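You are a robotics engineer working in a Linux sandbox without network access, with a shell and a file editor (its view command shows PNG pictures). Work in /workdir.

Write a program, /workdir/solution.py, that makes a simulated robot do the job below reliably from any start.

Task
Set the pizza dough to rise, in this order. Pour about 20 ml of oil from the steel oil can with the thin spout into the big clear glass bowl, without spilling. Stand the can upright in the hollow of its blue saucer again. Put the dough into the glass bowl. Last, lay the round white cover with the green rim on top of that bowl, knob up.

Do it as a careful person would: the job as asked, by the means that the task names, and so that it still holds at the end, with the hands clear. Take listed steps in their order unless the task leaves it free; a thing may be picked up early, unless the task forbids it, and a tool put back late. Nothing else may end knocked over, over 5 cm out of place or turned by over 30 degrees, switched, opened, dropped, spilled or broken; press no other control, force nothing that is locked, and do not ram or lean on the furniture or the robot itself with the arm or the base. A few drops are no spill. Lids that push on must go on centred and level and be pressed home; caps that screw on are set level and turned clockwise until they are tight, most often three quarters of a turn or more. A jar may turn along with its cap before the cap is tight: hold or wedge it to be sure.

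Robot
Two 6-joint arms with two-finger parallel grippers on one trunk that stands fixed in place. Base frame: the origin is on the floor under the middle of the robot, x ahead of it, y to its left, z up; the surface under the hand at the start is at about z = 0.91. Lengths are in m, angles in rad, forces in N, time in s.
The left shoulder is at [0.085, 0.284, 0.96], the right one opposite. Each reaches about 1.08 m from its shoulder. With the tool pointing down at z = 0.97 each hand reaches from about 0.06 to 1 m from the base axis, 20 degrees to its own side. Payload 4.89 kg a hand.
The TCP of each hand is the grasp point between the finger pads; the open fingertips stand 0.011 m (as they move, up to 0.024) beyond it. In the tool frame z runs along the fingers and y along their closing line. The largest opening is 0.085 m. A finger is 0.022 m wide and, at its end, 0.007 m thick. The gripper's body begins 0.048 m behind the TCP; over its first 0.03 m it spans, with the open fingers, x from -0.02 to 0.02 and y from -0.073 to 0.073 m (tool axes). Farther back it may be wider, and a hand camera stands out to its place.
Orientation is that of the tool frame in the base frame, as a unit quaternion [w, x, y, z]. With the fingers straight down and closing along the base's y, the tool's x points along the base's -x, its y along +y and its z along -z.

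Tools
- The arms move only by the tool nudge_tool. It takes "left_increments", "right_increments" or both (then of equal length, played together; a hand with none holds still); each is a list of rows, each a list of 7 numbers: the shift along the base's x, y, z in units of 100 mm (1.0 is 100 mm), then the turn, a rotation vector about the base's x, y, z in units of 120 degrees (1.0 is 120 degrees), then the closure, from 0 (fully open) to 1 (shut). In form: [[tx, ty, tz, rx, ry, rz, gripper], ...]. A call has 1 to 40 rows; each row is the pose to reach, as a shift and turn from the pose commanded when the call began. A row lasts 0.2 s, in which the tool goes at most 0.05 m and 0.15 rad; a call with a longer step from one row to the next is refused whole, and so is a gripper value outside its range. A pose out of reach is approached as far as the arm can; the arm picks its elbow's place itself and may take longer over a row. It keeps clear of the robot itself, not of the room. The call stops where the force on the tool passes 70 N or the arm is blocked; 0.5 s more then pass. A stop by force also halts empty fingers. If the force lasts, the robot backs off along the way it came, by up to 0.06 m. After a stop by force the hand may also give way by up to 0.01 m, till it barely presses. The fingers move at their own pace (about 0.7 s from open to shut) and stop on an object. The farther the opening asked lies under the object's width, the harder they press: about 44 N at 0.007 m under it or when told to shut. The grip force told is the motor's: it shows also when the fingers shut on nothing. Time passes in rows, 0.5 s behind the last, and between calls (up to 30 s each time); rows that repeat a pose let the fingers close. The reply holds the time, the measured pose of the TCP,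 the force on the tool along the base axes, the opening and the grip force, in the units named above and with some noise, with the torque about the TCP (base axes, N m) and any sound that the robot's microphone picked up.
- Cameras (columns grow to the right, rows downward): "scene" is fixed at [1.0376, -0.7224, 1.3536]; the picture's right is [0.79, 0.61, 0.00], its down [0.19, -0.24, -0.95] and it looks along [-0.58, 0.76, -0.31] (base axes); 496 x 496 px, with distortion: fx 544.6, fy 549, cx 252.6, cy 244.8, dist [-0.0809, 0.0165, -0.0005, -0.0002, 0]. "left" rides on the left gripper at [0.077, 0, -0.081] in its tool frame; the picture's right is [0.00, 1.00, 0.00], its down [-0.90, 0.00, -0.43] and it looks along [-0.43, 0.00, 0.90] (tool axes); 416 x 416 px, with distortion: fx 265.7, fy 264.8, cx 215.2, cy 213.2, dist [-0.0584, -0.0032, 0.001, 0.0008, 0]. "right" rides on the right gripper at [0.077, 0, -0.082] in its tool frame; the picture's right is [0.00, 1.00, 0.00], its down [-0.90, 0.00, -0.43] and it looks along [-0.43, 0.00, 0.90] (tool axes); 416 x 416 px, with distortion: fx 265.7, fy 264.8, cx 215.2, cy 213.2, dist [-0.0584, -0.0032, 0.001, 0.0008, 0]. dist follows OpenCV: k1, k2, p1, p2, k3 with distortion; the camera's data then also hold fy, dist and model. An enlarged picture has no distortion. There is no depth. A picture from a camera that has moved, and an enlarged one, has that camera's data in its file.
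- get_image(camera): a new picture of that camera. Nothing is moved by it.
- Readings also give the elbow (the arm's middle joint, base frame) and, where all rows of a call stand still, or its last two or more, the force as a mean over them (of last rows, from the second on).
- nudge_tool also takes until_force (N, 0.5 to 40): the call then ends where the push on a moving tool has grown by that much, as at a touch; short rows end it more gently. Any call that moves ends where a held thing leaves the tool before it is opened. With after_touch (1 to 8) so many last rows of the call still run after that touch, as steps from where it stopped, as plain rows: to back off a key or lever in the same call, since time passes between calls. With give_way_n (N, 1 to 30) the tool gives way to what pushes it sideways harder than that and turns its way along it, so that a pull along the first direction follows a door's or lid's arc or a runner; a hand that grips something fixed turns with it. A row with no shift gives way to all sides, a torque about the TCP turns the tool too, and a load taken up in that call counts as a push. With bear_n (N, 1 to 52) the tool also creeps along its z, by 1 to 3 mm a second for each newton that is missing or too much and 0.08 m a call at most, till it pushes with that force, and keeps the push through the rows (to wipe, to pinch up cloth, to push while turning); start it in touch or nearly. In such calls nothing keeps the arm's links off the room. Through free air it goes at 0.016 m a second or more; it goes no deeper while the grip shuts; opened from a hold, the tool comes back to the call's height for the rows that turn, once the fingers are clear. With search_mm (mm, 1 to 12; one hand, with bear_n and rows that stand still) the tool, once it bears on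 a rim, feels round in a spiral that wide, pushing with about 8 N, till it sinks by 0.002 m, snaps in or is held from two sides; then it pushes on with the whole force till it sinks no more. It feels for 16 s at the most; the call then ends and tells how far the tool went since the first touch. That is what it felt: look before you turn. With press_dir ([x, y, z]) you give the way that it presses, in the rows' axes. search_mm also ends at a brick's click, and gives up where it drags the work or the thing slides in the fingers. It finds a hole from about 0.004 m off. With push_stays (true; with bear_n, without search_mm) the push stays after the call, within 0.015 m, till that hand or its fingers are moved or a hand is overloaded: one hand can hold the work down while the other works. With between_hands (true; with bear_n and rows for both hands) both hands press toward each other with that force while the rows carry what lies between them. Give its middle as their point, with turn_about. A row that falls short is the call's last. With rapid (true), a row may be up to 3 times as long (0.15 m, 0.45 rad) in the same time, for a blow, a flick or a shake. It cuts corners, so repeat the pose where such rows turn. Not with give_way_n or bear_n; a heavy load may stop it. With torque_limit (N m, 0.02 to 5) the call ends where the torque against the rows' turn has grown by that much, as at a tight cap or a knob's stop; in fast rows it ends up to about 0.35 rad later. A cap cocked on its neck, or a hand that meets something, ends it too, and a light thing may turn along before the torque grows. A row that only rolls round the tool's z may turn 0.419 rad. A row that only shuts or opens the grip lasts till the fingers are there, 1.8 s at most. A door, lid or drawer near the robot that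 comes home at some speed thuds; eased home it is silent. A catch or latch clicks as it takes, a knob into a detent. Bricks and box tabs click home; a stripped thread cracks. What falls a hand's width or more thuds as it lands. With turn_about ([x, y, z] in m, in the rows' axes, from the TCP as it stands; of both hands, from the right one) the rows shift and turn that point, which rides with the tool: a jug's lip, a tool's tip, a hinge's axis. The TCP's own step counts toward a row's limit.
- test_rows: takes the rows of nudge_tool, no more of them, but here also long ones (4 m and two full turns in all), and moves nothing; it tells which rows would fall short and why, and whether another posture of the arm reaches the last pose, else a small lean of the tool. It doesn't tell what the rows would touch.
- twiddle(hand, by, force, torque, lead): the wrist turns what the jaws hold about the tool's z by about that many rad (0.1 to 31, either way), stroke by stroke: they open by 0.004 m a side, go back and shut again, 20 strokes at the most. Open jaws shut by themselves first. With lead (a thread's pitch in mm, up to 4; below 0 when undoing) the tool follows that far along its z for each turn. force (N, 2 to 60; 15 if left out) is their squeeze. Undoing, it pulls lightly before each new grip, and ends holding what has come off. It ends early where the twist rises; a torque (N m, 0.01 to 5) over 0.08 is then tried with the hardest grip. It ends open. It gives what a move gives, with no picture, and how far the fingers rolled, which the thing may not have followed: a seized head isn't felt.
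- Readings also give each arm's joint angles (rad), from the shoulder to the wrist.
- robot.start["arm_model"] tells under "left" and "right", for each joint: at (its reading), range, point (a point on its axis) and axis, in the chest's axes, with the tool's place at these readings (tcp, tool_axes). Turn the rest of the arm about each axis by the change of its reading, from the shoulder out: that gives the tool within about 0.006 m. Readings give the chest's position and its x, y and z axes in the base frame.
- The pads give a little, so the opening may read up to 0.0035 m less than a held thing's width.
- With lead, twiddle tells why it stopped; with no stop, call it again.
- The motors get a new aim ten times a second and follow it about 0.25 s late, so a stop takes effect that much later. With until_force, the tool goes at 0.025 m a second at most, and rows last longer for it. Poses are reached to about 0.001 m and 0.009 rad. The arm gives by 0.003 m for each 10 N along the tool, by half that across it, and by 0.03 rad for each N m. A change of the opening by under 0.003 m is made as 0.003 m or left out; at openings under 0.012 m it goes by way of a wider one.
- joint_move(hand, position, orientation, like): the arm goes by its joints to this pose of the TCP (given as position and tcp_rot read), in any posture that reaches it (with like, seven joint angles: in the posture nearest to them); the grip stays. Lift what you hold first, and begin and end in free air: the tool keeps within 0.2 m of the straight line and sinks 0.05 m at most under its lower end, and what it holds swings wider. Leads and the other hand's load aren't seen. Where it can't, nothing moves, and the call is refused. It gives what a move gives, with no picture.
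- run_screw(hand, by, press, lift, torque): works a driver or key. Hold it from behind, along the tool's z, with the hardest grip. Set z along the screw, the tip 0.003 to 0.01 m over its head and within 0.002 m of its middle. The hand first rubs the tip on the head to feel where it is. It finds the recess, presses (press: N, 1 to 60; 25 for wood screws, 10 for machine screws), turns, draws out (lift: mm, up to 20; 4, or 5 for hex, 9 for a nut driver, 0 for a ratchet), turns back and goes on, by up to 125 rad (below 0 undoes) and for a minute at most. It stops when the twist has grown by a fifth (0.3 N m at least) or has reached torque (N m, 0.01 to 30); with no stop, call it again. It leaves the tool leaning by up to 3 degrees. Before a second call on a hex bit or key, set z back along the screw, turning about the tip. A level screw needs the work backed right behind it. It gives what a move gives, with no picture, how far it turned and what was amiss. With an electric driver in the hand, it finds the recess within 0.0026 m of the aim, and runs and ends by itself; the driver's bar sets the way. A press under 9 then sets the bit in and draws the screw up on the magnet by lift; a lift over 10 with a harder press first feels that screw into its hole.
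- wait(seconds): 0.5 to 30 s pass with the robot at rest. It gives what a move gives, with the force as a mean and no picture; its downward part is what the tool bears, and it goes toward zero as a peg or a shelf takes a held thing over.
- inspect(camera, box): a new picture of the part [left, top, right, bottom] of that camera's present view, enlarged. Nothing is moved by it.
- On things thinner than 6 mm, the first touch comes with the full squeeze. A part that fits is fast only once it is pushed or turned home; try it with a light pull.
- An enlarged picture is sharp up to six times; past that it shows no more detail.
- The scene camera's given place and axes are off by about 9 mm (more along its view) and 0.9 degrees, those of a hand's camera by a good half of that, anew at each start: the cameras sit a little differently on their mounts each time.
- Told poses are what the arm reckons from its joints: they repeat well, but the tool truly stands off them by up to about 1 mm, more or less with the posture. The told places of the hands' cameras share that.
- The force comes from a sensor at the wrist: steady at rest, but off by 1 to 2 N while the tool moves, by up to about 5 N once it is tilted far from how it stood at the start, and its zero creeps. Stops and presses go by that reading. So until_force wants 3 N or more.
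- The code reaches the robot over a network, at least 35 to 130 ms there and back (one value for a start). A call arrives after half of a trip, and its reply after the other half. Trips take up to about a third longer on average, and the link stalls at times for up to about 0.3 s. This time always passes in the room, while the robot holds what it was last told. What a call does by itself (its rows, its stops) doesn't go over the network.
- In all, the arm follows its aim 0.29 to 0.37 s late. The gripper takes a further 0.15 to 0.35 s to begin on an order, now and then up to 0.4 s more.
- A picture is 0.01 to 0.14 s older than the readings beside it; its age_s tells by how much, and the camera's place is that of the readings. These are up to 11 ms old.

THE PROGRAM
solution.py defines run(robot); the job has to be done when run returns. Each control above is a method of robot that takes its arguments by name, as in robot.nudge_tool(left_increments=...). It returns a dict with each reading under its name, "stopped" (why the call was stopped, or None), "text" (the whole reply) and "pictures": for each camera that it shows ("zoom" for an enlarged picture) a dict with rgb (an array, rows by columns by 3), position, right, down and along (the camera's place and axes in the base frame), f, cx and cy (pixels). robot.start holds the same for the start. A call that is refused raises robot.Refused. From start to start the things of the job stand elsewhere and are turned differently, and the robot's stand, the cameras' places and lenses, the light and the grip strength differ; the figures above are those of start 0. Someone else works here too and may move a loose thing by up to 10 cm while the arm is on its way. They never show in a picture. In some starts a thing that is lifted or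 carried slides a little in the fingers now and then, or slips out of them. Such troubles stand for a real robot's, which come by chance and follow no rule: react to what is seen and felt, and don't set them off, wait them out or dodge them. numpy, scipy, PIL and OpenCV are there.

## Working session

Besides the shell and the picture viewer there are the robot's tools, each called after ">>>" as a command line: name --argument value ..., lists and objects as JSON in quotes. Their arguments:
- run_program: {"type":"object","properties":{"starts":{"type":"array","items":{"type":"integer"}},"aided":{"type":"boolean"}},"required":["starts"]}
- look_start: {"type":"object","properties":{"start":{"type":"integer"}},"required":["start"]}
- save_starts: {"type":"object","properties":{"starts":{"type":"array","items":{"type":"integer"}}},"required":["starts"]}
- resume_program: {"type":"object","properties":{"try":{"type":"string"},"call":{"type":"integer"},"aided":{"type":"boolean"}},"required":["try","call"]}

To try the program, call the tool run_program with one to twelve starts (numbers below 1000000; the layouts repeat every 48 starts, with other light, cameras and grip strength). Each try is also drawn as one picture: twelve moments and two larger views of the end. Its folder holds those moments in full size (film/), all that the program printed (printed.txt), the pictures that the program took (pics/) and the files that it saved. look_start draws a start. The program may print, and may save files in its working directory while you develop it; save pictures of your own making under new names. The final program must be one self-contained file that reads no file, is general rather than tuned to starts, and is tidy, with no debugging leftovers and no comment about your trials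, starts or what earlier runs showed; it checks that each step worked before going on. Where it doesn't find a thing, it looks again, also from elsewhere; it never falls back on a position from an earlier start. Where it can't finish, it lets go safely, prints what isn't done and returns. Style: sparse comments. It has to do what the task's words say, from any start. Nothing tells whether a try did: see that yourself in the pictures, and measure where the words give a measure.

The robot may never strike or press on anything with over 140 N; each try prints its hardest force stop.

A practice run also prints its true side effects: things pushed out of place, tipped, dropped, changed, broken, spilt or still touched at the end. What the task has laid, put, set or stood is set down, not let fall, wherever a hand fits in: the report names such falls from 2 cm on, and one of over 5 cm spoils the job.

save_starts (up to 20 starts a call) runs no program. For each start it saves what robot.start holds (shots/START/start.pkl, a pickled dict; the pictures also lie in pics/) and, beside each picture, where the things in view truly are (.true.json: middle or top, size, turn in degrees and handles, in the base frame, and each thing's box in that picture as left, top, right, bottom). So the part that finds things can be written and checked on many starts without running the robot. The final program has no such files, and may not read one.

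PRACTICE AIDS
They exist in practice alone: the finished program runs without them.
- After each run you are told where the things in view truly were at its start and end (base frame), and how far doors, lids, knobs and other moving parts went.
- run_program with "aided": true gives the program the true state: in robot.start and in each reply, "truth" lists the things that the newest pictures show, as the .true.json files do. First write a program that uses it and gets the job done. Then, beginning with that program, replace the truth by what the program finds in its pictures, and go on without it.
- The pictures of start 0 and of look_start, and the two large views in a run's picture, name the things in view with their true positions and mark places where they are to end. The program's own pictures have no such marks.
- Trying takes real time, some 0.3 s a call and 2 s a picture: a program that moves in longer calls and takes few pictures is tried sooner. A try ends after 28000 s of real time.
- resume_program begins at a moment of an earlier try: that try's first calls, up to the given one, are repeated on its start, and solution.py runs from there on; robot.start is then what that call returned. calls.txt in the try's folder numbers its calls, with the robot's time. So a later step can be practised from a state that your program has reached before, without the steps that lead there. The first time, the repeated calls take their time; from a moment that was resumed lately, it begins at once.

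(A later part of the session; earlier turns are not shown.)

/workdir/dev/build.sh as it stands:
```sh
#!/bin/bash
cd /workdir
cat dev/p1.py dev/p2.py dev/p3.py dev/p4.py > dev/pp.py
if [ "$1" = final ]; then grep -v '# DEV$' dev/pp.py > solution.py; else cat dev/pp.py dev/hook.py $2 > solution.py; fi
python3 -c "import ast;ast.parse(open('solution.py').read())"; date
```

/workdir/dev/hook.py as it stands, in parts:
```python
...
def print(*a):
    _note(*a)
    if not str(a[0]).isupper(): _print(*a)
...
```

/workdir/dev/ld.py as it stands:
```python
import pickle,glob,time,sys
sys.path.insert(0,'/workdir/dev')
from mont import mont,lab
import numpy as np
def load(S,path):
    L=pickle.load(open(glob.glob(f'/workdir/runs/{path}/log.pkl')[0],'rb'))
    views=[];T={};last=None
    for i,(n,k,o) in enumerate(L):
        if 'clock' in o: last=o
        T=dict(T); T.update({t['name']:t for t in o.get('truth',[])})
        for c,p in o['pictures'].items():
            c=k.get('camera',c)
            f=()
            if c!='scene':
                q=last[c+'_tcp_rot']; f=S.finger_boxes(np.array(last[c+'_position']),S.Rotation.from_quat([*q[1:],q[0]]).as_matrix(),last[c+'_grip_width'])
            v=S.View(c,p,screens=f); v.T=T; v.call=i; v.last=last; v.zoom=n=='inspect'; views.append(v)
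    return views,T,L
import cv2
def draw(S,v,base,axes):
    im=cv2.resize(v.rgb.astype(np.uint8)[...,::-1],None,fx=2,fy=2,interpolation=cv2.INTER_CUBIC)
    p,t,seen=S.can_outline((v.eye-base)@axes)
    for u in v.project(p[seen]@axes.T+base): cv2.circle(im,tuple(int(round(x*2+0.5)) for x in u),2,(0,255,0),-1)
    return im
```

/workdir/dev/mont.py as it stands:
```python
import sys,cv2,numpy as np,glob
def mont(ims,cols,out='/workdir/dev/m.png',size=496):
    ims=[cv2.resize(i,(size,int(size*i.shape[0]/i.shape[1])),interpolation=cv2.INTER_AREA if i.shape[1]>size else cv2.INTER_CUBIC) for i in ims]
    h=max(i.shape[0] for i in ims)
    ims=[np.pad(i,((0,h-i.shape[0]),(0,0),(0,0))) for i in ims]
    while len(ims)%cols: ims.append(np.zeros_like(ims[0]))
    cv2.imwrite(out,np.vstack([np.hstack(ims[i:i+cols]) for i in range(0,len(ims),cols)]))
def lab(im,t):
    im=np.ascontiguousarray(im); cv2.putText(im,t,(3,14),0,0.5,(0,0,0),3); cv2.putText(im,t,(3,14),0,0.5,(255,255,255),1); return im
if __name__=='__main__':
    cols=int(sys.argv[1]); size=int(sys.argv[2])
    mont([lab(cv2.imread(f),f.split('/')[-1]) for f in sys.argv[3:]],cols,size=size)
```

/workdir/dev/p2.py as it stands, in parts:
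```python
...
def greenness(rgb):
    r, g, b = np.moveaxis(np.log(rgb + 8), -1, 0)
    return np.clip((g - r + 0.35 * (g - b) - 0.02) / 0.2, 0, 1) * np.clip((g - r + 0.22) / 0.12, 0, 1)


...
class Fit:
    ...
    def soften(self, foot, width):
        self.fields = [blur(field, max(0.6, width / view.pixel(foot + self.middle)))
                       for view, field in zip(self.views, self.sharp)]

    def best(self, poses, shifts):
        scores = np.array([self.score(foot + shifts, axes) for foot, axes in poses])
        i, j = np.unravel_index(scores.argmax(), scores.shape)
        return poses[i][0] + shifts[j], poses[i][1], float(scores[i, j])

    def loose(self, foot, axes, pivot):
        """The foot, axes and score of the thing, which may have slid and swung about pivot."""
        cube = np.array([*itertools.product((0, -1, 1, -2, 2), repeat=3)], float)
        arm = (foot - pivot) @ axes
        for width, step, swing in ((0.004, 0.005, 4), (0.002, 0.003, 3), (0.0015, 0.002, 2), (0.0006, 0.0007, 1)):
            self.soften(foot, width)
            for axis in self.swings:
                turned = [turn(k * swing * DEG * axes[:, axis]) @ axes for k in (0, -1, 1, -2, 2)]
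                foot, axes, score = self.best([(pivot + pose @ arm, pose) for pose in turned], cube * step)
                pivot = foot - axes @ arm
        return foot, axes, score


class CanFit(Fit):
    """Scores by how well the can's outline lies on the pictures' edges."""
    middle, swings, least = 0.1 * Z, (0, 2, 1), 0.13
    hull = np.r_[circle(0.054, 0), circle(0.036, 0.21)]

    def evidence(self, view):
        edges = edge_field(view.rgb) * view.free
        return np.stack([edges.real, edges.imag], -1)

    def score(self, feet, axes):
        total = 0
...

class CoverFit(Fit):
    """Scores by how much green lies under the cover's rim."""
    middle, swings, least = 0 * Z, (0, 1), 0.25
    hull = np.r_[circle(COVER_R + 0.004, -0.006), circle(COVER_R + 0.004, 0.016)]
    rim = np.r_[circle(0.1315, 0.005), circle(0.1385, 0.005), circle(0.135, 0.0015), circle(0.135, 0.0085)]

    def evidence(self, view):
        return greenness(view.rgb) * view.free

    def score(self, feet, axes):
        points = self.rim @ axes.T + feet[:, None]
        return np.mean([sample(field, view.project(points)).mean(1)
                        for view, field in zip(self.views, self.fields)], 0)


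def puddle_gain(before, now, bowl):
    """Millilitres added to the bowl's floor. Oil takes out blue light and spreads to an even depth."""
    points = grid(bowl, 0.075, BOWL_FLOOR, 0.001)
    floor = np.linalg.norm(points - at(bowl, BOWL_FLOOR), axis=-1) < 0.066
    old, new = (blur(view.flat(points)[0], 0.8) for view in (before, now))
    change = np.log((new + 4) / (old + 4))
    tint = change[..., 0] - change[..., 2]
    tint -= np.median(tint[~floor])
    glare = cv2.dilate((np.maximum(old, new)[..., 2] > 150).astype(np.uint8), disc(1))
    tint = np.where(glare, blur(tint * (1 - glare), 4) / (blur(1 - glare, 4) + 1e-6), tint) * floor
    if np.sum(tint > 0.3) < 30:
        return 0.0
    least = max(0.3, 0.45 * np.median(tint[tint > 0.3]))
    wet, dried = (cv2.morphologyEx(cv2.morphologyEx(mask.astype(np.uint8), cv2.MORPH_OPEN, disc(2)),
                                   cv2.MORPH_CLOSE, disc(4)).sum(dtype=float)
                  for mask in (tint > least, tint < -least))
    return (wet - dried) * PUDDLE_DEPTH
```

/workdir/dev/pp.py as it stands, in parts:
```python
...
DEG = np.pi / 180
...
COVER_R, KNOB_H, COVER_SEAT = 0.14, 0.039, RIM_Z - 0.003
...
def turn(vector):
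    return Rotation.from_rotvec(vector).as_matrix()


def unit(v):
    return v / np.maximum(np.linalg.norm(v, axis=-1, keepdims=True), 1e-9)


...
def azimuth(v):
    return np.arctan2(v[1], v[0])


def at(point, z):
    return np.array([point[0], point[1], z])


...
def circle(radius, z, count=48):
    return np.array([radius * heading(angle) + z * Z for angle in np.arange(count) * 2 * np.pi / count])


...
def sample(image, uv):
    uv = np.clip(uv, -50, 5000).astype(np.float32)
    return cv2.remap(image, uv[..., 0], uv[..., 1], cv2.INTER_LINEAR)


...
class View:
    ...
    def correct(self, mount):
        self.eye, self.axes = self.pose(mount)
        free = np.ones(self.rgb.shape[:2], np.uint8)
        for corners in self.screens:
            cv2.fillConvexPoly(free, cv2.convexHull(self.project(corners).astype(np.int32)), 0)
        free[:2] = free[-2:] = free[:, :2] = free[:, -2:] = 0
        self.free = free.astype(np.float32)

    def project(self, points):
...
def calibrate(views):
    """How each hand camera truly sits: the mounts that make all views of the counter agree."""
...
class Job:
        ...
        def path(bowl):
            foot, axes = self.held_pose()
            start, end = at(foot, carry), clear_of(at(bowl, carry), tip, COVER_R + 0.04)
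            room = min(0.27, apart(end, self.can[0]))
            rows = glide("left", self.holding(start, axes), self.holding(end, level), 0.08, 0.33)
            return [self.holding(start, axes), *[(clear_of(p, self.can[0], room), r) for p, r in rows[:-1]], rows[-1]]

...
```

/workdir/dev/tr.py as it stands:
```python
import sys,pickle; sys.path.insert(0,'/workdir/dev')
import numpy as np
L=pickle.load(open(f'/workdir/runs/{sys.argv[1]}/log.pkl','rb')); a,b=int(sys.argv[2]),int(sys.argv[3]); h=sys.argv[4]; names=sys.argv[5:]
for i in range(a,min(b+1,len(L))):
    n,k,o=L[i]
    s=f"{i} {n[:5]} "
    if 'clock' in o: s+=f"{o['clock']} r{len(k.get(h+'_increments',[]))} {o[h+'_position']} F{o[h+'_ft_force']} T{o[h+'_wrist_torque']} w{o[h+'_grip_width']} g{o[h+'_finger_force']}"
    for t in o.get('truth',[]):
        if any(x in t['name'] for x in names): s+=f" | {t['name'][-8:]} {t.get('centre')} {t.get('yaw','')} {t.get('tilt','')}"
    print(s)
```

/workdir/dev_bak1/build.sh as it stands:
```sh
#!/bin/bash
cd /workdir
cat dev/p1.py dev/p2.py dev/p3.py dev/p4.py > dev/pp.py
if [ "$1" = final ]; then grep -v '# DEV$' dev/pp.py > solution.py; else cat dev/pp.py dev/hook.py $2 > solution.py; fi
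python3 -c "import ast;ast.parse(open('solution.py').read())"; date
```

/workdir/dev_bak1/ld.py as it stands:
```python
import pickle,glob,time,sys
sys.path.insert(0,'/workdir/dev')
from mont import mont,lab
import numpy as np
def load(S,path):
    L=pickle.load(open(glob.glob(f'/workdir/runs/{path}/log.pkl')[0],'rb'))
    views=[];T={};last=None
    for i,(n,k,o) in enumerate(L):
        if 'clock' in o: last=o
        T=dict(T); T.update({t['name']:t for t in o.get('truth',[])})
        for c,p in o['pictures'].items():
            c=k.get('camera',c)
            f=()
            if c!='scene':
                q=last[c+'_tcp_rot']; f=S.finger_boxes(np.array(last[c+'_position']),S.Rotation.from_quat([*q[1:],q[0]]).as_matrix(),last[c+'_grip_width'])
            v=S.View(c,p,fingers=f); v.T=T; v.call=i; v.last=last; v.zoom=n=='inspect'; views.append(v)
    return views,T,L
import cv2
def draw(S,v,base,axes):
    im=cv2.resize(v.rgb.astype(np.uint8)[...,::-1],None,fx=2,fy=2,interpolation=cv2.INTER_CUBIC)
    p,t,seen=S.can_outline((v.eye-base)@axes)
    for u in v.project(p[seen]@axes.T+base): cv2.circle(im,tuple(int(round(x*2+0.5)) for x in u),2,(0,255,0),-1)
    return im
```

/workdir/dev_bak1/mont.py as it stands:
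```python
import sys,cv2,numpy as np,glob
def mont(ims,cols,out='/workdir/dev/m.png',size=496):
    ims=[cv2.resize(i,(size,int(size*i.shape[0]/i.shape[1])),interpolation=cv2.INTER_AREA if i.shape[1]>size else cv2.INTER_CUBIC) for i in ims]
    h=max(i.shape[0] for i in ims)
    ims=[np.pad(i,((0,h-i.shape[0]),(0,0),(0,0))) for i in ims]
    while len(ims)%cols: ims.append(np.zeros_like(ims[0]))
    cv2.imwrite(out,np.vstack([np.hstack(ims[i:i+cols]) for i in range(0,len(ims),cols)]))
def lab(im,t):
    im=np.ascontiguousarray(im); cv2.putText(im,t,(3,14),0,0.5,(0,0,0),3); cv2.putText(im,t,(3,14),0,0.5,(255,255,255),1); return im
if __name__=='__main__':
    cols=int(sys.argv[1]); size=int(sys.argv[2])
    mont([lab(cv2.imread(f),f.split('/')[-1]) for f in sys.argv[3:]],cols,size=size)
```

```bash
cd /workdir; cat >> dev/ld.py <<'E'
def loadc(S,path):
    V,T,L=load(S,path)
    hv=[v for v in V if v.camera!='scene' and v.call>0][:6]
    m,_=S.calibrate(hv)
    for v in V:
        if v.camera!='scene': v.correct(m[v.camera])
    return {v.call:v for v in V if v.camera!='scene'},L
def notes(path): return [(int(l.split()[0]),l.split(') ',1)[1].strip()) for l in open(f'/workdir/runs/{path}/notes.txt') if ') ' in l and l[0].isdigit()]
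def pose(S,o,h):
    q=o[h+'_tcp_rot']; return np.array(o[h+'_position']),S.Rotation.from_quat([*q[1:],q[0]]).as_matrix()
def bgr(v,size=None): 
    im=np.ascontiguousarray(v.rgb.astype(np.uint8)[...,::-1]); return im
def dots(im,v,pts,col,r=1):
    for u in v.project(pts): cv2.circle(im,(int(round(u[0])),int(round(u[1]))),r,col,-1)
E
for s in 3 6 7; do grep -vE "POUR" runs/010_start$s/notes.txt | grep -m1 -B8 "doesn't stay" | cut -c1-100 | tail -5; done; cat > dev/a.py <<'E'
import sys; sys.path.insert(0,'/workdir/dev')
import pp as S, ld, numpy as np, cv2
ims=[]
W,L=ld.loadc(S,'010_start1')
for c in (60,64):
    im=ld.bgr(W[c]); ld.dots(im,W[c],S.circle(0.056,0.019)+[0.715,0.228,0.91],(0,255,0),2); ims.append(im)
for s in (6,):
    W,L=ld.loadc(S,f'010_start{s}'); c=[k for k,t in ld.notes(f'010_start{s}') if "bowl doesn't" in t][0]
    b=S.at(W[c].T['glass mixing bowl']['centre'],0.91)
    for k in (c-4,c-3,c):
        im=ld.bgr(W[k]); print(im.shape)
        for h,r,_ in S.BOWL: ld.dots(im,W[k],S.circle(r,h)+b,(0,255,0),2)
        ims.append(im)
W,L=ld.loadc(S,'010_start12'); ims.append(ld.bgr(W[95]))
ld.mont(ims,3,size=460)
E
python3 dev/a.py
```

```text
127 150.8 (538) find_round BOWL [0.738, -0.008, 0.91] 0.313
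128 150.8 (540) find_round BOWL [0.738, -0.001, 0.91] 0.330
130 150.8 (544) loose [0.7372, -0.0017, 1.1097] yaw -74.8 tilt 0.4 0.492
132 153.7 (549) find_round BOWL [0.737, -0.009, 0.91] 0.233
132 153.7 (549) Trouble with the cover: the bowl doesn't stay in place
125 141.0 (553) find_round BOWL [0.477, -0.006, 0.91] 0.310
126 141.0 (555) find_round BOWL [0.477, -0.004, 0.91] 0.333
128 141.0 (558) loose [0.4758, -0.0024, 1.1084] yaw -59.9 tilt 1.2 0.295
130 143.4 (562) find_round BOWL [0.477, -0.015, 0.91] 0.252
130 143.4 (562) Trouble with the cover: the bowl doesn't stay in place
125 141.0 (561) find_round BOWL [0.426, -0.079, 0.91] 0.308
126 141.0 (563) find_round BOWL [0.422, -0.073, 0.91] 0.327
128 141.0 (565) loose [0.4216, -0.0727, 1.1103] yaw -60.6 tilt 0.3 0.407
130 143.6 (569) find_round BOWL [0.429, -0.08, 0.91] 0.253
130 143.6 (569) Trouble with the cover: the bowl doesn't stay in place
(416, 416, 3)
(416, 416, 3)
(416, 416, 3)
```

View /workdir/dev/m.png

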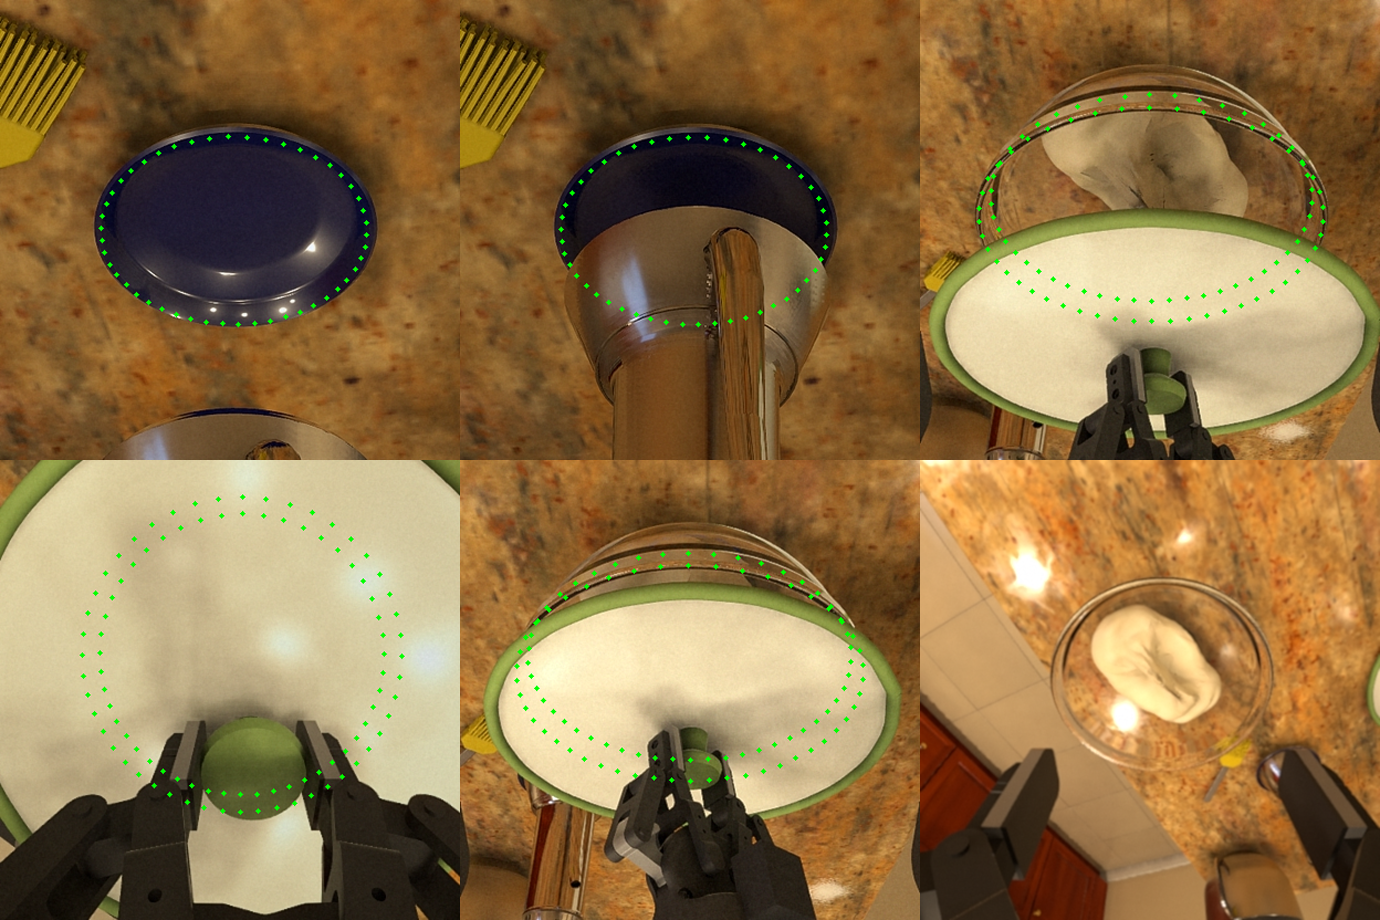

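```bash
cd /workdir; python3 - <<'E'
p=open('dev/p2.py').read()
a=p.index('    def loose(self'); b=p.index('class CanFit')
p=p[:a]+'''    def loose(self, foot, axes, pivot, reach=24):
        """The foot, axes and score of the thing, which may have slid down and swung about pivot."""
        self.soften(foot, 0.003)
        angles = np.arange(-reach, reach + 1, 6) * DEG
        turned = [axes @ turn(a * self.swings[0]) @ turn(b * self.swings[1]) for a in angles for b in angles]
        slides = np.array([*itertools.product([0], range(-8, 9, 4), range(-36, 5, 4))]) / 1000 @ axes.T
        foot, axes, _ = self.best([(pivot + pose @ axes.T @ (foot - pivot), pose) for pose in turned], slides)
        cube = np.array([*itertools.product((0, -1, 1, -2, 2), repeat=3)])
        for width, step, swing in ((0.002, 0.0025, 3), (0.0012, 0.0014, 1.5), (0.0006, 0.0007, 0.7)):
            self.soften(foot, width)
            for axis in self.swings:
                turned = [axes @ turn(k * swing * DEG * axis) for k in (0, -1, 1, -2, 2)]
                poses = [(foot + (axes - pose) @ self.middle, pose) for pose in turned]
                foot, axes, score = self.best(poses, cube * step)
        return foot, axes, score


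'''+p[b:]
p=p.replace('middle, swings, least = 0.1 * Z, (0, 2, 1), 0.13','middle, swings, least = 0.1 * Z, (X, Z, Y), 0.13')
a=p.index('class CoverFit'); b=p.index('def puddle_gain')
p=p[:a]+'''class CoverFit(Fit):
    """Scores by the green on the cover's rim and knob, less the green right beside them."""
    middle, swings, least = 0.02 * Z, (X, Y), 0.25
    hull = np.r_[circle(COVER_R + 0.004, -0.006), circle(COVER_R + 0.004, 0.016)]
    rings = ((0.1325, 0.005, 0.4), (0.1375, 0.005, 0.4), (0.123, 0.008, -0.2), (0.148, 0.005, -0.2),
             (0.0175, 0.032, 0.25), (0.022, 0.032, -0.25))
    points = np.concatenate([circle(radius, height) for radius, height, _ in rings])
    weights = np.repeat([weight for _, _, weight in rings], 48) / 48

    def evidence(self, view):
        return greenness(view.rgb) * view.free

    def score(self, feet, axes):
        points = self.points @ axes.T + feet[:, None]
        return np.mean([sample(field, view.project(points)) @ self.weights
                        for view, field in zip(self.views, self.fields)], 0)


'''+p[b:]
open('dev/p2.py','w').write(p)
E
dev/build.sh; python3 dev/tr.py 010_start1 288 294 left cover | cut -c1-170; python3 dev/tr.py 010_start1 174 176 left cover| cut -c1-170;  python3 dev/tr.py 010_start2 148 150 left cover| cut -c1-170
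cat > dev/ev1.py <<'E'
import sys,time,pickle,os; sys.path.insert(0,'/workdir/dev')
import pp as S, ld, numpy as np, cv2
cases=[]
for s in range(1,13):
    run=f'010_start{s}'; W,L=ld.loadc(S,run); n={'can':0,'cover':0}
    for c,t in ld.notes(run):
        if t.startswith('loose'):
            kind='can' if W[c].last['left_grip_width']>0.05 else 'cover'
            n[kind]+=1
            if n[kind]<=3: cases.append((s,c,kind,[W[c-1],W[c]]))
pickle.dump(cases,open('dev/cases.pkl','wb'))
E
python3 dev/ev1.py; cat > dev/ev2.py <<'E'
import sys,time,pickle; sys.path.insert(0,'/workdir/dev')
import pp as S, ld, numpy as np, cv2
np.set_printoptions(suppress=True,precision=1,linewidth=200)
rng=np.random.default_rng(0)
for s,c,kind,views in pickle.load(open('dev/cases.pkl','rb')):
    if kind!=sys.argv[1]: continue
    v=views[1]; p,R=ld.pose(S,v.last,'left'); out=[]
    for vs in (views,views[1:]):
        t=time.time()
        if kind=='can':
            f,a,sc=S.CanFit(vs).loose(p-0.115*S.Z+0.003*S.unit(S.at(R[:,2],0)),S.turn((S.azimuth(R[:,2])-np.pi/2)*S.Z),p)
            lid=np.array(v.T['oil can lid']['handles'][0]); mid=np.array(v.T['steel oil can']['centre'])
            out+=[(f+a@[0,0,0.208]-lid)*1000,(f+a@[0.0055,0,0.0845]-mid)*1000,'%.0f %.0f/%d %.2f'%(S.azimuth(a[:,0])/S.DEG-v.T['steel oil can']['yaw'],np.arccos(a[2,2])/S.DEG,v.T['steel oil can']['tilt'],sc)]
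        else:
            f,a,sc=S.CoverFit(vs).loose(p-0.037*S.Z+rng.normal(0,.002,3),S.turn(rng.normal(0,.1,3)),p)
            T=v.T['round bowl cover']
            out+=[(f+a@[0,0,0.019]-T['centre'])*1000,'%.0f/%d %.2f'%(np.arccos(a[2,2])/S.DEG,T['tilt'],sc)]
    print(s,c,*out,'%.1fs'%(time.time()-t))
E
python3 dev/ev2.py can | awk 'NR%3!=2 || /^4/'; python3 dev/ev2.py cover | awk 'NR%3!=0' | head -14
```

```text
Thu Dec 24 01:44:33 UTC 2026
288 nudge 372.2 r7 [0.4012, 0.2762, 1.0102] F[0.8, 1.5, -0.3] T[-0.17, 0.12, 0.05] w0.0853 g0.1 | wl cover [0.402, 0.276, 0.929] 150.0 0
289 get_i  | wl cover [0.402, 0.276, 0.929] 150.0 0
290 nudge 374.4 r7 [0.4022, 0.2765, 0.9473] F[0.5, 0.1, 0.4] T[-0.01, 0.07, 0.02] w0.0853 g0.0 | wl cover [0.402, 0.276, 0.929] 150.0 0
291 nudge 376.6 r2 [0.4022, 0.2765, 0.9475] F[0.2, 1.1, 0.7] T[-0.12, -0.11, 0.05] w0.038 g35.6 | wl cover [0.402, 0.276, 0.929] 150.0 0
292 nudge 377.9 r3 [0.402, 0.2766, 0.977] F[0.3, 1.1, -2.9] T[-0.11, 0.05, 0.0] w0.038 g35.6 | wl cover [0.401, 0.276, 0.958] 150.0 0
293 nudge 379.7 r23 [0.4013, 0.2765, 1.1348] F[0.6, 0.1, -0.5] T[0.02, 0.08, 0.02] w0.0 g27.9 | wl cover [0.4, 0.276, 0.929] 150.0 0
294 nudge 381.5 r2 [0.4012, 0.2765, 1.1348] F[0.6, 0.3, -0.3] T[-0.01, 0.07, 0.02] w0.0655 g0.1 | wl cover [0.4, 0.276, 0.929] 150.0 0
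174 nudge 207.2 r7 [0.4107, 0.2802, 0.946] F[0.3, 0.7, -0.2] T[-0.09, 0.03, 0.03] w0.0853 g0.1 | wl cover [0.411, 0.28, 0.929] 154.0 0
175 nudge 209.5 r2 [0.4109, 0.2804, 0.9472] F[-1.9, 0.1, 6.0] T[-0.2, 0.37, 0.03] w0.0384 g35.7 | wl cover [0.41, 0.279, 0.929] 154.0 0
176 nudge 210.7 r3 [0.4105, 0.2803, 0.9763] F[-0.2, 0.4, -0.5] T[-0.03, -0.04, -0.02] w0.0057 g2.2 | wl cover [0.41, 0.279, 0.929] 152.0 0
148 nudge 183.3 r7 [0.3848, 0.4483, 0.9477] F[0.4, -0.7, -0.1] T[0.07, 0.08, 0.08] w0.0853 g0.0 | wl cover [0.387, 0.448, 0.929] -29.0 0
149 nudge 185.8 r2 [0.3849, 0.4482, 0.9473] F[0.1, -0.8, 0.2] T[0.17, -0.15, 0.11] w0.0384 g24.5 | wl cover [0.386, 0.448, 0.929] -29.0 0
150 nudge 187.2 r3 [0.3851, 0.4483, 0.9771] F[0.6, -0.7, -0.1] T[0.08, 0.08, 0.07] w0.0 g20.3 | wl cover [0.386, 0.448, 0.929] -30.0 0
1 21 [ 2.8  3.4 -1.2] [ 0.9  0.4 -1.6] -1 1/0 0.26 [ 2.1  2.4 -0.5] [-0.7 -2.  -0.7] -1 2/0 0.32 0.2s
1 69 [-0.6  1.   0.3] [-0.8  1.  -0.2] 1 0/0 0.26 [-1.3 -3.2  1. ] [-1.5 -3.2  0.5] 1 0/0 0.32 0.2s
2 21 [ -9.3 -10.   -6.1] [-1.4 -1.5 -6.5] 1 5/0 0.19 [-3.2 -3.2  3.2] [-3.8 -4.8  2.8] 0 1/0 0.27 0.2s
2 68 [ 1.2  5.9 -3. ] [ 0.8 -1.  -3.5] -1 0/3 0.20 [ 3.  10.2 -5.6] [ 0.1  2.9 -6. ] -16 1/3 0.25 0.2s
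3 21 [-0.9  2.3  0.5] [0.1 0.2 0.1] 0 1/0 0.20 [-2.1 -2.7  4.1] [-2.7 -4.5  3.7] -0 1/0 0.28 0.2s
3 70 [ 0.7  0.1 -0.4] [-0.   1.1 -1. ] -1 4/3 0.21 [ 4.3  9.1 -6.7] [-0.8  4.6 -7.1] 1 3/3 0.23 0.2s
4 21 [ 0.1  2.1 -0.7] [-0.9  0.2 -0.6] 0 21/21 0.21 [ 9.5  9.2 -6.8] [ 0.8  3.4 -4. ] 5 24/21 0.21 0.2s
5 60 [-1.   1.2 -0.1] [-0.6  0.8 -0.6] -1 1/1 0.20 [-1.2 -2.4  0.2] [-1.7 -0.6 -0.4] -0 2/1 0.31 0.2s
5 64 [-0.2  1.7 -0.6] [ 0.1  0.8 -1. ] -1 2/1 0.19 [ 0.   3.8 -2.8] [-0.3  1.3 -3. ] -0 2/1 0.30 0.2s
6 64 [-2.8 -1.9  0.7] [-0.8  0.   0.1] -0 2/0 0.21 [-0.9  1.2 -1.1] [-1.  -1.1 -1.5] -0 1/0 0.31 0.2s
6 68 [-0.6  0.8 -0. ] [-0.1  0.2 -0.4] -1 1/1 0.21 [ -2.4 -11.9   8.9] [-2.  -9.1  8.3] -0 2/1 0.27 0.2s
7 64 [-1.2 -0.6 -0.4] [-0.8 -0.5 -0.8] -0 2/2 0.20 [-0.6  0.5 -0.9] [-0.9 -1.  -1.1] -0 2/2 0.29 0.2s
7 68 [ 0.1  3.1 -1.7] [ 0.9  0.4 -1.8] -2 3/2 0.19 [  3.5  11.4 -11.5] [  1.2   6.5 -11.2] -2 5/2 0.26 0.2s
8 64 [-0.7  5.3 -0.8] [ 0.   2.3 -1.3] -1 0/1 0.21 [ 0.1  4.7 -1.5] [-1.3  0.8 -1.9] -0 1/1 0.31 0.2s
8 68 [-0.3  3.2 -1.6] [-0.6  3.2 -2.1] -1 0/0 0.21 [-1.2  2.3 -0.3] [-1.3 -1.3 -0.6] -1 2/0 0.31 0.2s
9 62 [-1.3 -0.  -0. ] [-1.6 -1.4 -0.5] 1 2/1 0.23 [-0.4  2.4 -1.1] [-1.4 -0.4 -1.5] 1 2/1 0.30 0.2s
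9 66 [-0.3  1.9 -0.7] [ 0.3 -1.1 -1.1] -1 1/0 0.21 [-2.6 -5.7  4.3] [-1.3 -7.4  3.8] -0 1/0 0.28 0.2s
10 62 [-0.7 -0.1  0.7] [-1.2 -0.5  0.1] 0 1/1 0.22 [-0.5  4.4 -0.7] [-0.4  1.7 -1.2] -0 1/1 0.30 0.2s
10 69 [-0.6  2.2  0.9] [-0.3 -0.2  0.4] -0 1/1 0.22 [ 1.2 11.3 -0.6] [ 0.2  2.5 -0.7] -1 3/1 0.30 0.2s
11 62 [-1.   6.6 -1.8] [-0.6  2.  -3.4] -1 5/7 0.20 [-0.9  9.3 -3.3] [-0.6  4.5 -4.9] -1 4/7 0.32 0.2s
11 66 [-1.5  0.4  0.5] [-0.3 -0.8  0.3] -1 2/2 0.20 [-11.5  -0.  -37.6] [ -1.6  -5.  -37.3] -18 6/2 0.22 0.2s
12 64 [-1.4  2.4  0.2] [-0.7 -0.6 -0.3] 0 0/1 0.20 [-1.   4.4 -1.6] [-2.2  0.3 -2. ] 2 1/1 0.29 0.2s
12 68 [-1.1  1.5  0.7] [ 0.2 -0.1  0.1] -1 1/1 0.19 [-1.9 -1.5  2.7] [-1.2 -4.5  2.2] 0 0/1 0.28 0.2s
1 133 [-1.3  0.5 -1. ] 1/0 0.39 [-3.2  5.7 -3.2] 1/0 0.63 0.1s
1 140 [-0.3 -0.9  0.8] 1/0 0.39 [-2.3  5.9 -2.8] 1/0 0.63 0.1s
2 107 [-2.1  1.1  1.7] 2/3 0.57 [  0.1  20.6 -30.1] 6/3 0.42 0.1s
2 114 [-1.4  0.3  0.7] 1/1 0.55 [-2.6  5.  -1.1] 1/1 0.72 0.1s
3 109 [-0.2 -0.6  0.6] 0/0 0.50 [ 0.7  3.1 -1.5] 0/0 0.64 0.1s
3 116 [ 0.  -1.4  1. ] 3/3 0.51 [ 0.4  2.5 -0.7] 3/3 0.69 0.1s
5 103 [-0.8 -0.4 -0.2] 0/0 0.49 [-0.4  7.2 -3.2] 1/0 0.63 0.1s
5 107 [-1.1  0.6  0.8] 1/2 0.53 [ -3.4  16.5 -17.7] 5/2 0.46 0.1s
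6 114 [-1.  -1.3  0.7] 1/1 0.32 [-2.   7.5 -3.3] 1/1 0.53 0.1s
6 121 [-0.9 -1.5  1.2] 1/0 0.32 [-1.1  8.5 -4.7] 1/0 0.54 0.1s
7 114 [-3.1  5.3 -1.7] 1/1 0.39 [-4.3  6.5 -1.9] 1/1 0.69 0.1s
7 121 [-3.3  6.1 -2.1] 0/1 0.39 [-3.6  6.4 -1.8] 1/1 0.69 0.1s
8 114 [-1.6 -1.   1.4] 0/0 0.39 [-2.6  6.9 -3.1] 1/0 0.65 0.1s
8 121 [-1.7  0.9  0.1] 0/0 0.40 [ -8.7  19.5 -28.1] 8/0 0.41 0.1s/workdir/dev/ev2.py:13: RuntimeWarning: invalid value encountered in arccos
  out+=[(f+a@[0,0,0.208]-lid)*1000,(f+a@[0.0055,0,0.0845]-mid)*1000,'%.0f %.0f/%d %.2f'%(S.azimuth(a[:,0])/S.DEG-v.T['steel oil can']['yaw'],np.arccos(a[2,2])/S.DEG,v.T['steel oil can']['tilt'],sc)]
```

```bash
cd /workdir; cat > dev/a.py <<'E'
import sys,time,pickle; sys.path.insert(0,'/workdir/dev')
import pp as S, ld, numpy as np, cv2
ims=[]
for s,c,kind,views in pickle.load(open('dev/cases.pkl','rb')):
    if (s,c) in ((7,114),(6,114),(3,109)):
        for v in views:
            im=ld.bgr(v); f=np.array(v.T['round bowl cover']['centre'])-0.019*S.Z
            g=cv2.cvtColor((S.greenness(v.rgb)*255*(0.3+0.7*v.free)+(1-v.free)*50).clip(0,255).astype(np.uint8),cv2.COLOR_GRAY2BGR)
            ld.dots(g,v,S.CoverFit.points[::2]+f,(0,0,255))
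            ims+=[im,g]
ld.mont(ims,4,size=330)
E
python3 dev/a.py
```

```text
(no output)
```

View /workdir/dev/m.png

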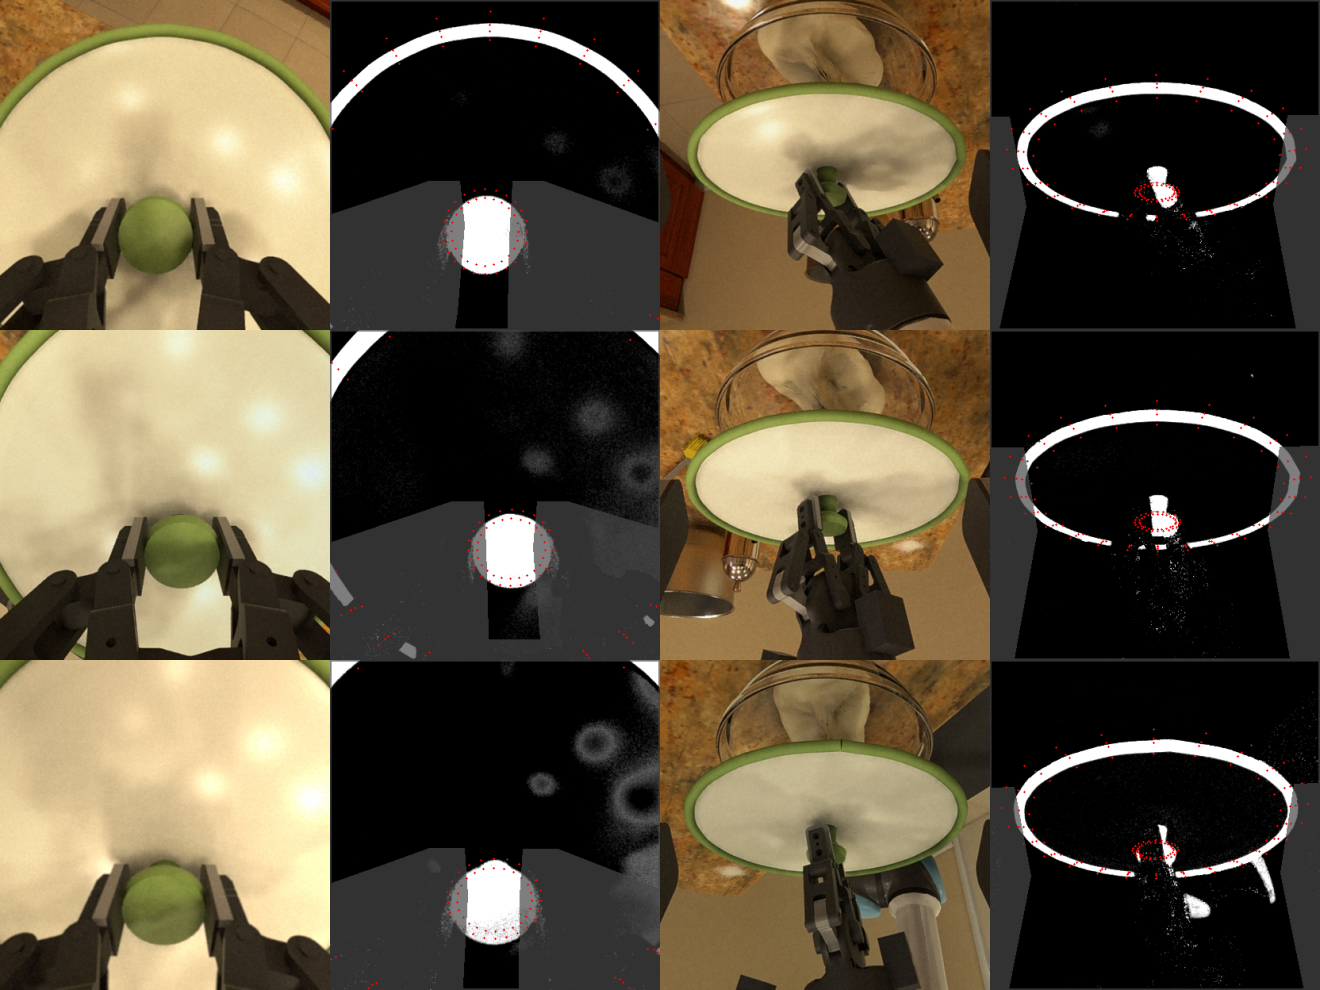

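```bash
cd /workdir; python3 - <<'E'
p=open('dev/p2.py').read()
p=p.replace('''             (0.0175, 0.032, 0.25), (0.022, 0.032, -0.25))''','''             (0.018, 0.038, 0.15), (0.018, 0.027, 0.15), (0.024, 0.032, -0.15))''')
p=p.replace('''        return greenness(view.rgb) * view.free

    def score''','''        return greenness(view.rgb) * (view.rgb[..., 1] > 45)

    def score''')
p=p.replace('''        self.soften(foot, 0.003)
        angles = np.arange(-reach, reach + 1, 6) * DEG''','''        self.soften(foot, 0.002)
        angles = np.arange(-reach, reach + 1, 4) * DEG''')
p=p.replace("range(-8, 9, 4), range(-36, 5, 4)","range(-9, 10, 3), range(-36, 7, 3)")
p=p.replace('''((0.002, 0.0025, 3), (0.0012, 0.0014, 1.5), (0.0006, 0.0007, 0.7)):
            self.soften(foot, width)
            for axis in self.swings:''','''((0.0015, 0.002, 2), (0.001, 0.001, 1.2), (0.0006, 0.0006, 0.6)):
            self.soften(foot, width)
            for axis in 2 * self.swings:''')
open('dev/p2.py','w').write(p)
p=open('dev/ev2.py').read()
p=p.replace("for vs in (views,views[1:]):","for vs in (views,):").replace("np.arccos(a[2,2])","np.arccos(min(1,a[2,2]))").replace("    print(s,c,*out,'%.1fs'%(time.time()-t))","    E.append(np.r_[out[0],sc])\n    if np.abs(out[0]).max()>3: print(s,c,*out,'%.1fs'%(time.time()-t))").replace("rng=","E=[];rng=")+"np.set_printoptions(precision=2);print(len(E),np.mean(E,0),np.std(E,0),np.min(E,0))\n"
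open('dev/ev2.py','w').write(p)
E
dev/build.sh; python3 dev/ev2.py can; python3 dev/ev2.py cover
```

```text
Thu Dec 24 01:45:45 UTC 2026
1 21 [ 2.9  3.4 -0.7] [ 1.1  0.4 -1.1] -1 1/0 0.26 1.3s
2 21 [ 3.7  4.7 -2.1] [-0.3 -0.8 -2.1] -0 3/0 0.21 1.3s
2 68 [ 1.7  6.5 -3. ] [ 0.8 -1.6 -3.4] -1 1/3 0.20 1.3s
3 66 [ 0.   8.1 -0. ] [ 0.4  0.2 -0.1] -1 4/3 0.23 1.4s
8 21 [ 1.2  4.3 -1.3] [ 1.7  1.4 -1.7] -0 1/0 0.19 1.3s
8 64 [ 0.3  5.  -1.3] [-0.3  2.6 -1.8] -2 1/1 0.22 1.3s
8 68 [-0.4  3.1 -1.4] [-0.7  3.1 -1.9] -1 0/0 0.20 1.4s
9 66 [-0.1  3.6 -2.1] [ 1.  -1.  -2.5] -2 2/0 0.20 1.4s
34 [-0.14  1.95 -0.23  0.21] [1.44 2.04 1.08 0.02] [-2.63 -1.74 -3.01  0.18]
31 [-0.71  0.06  0.45  0.57] [0.69 0.71 0.68 0.06] [-2.04 -1.59 -1.19  0.48]
```

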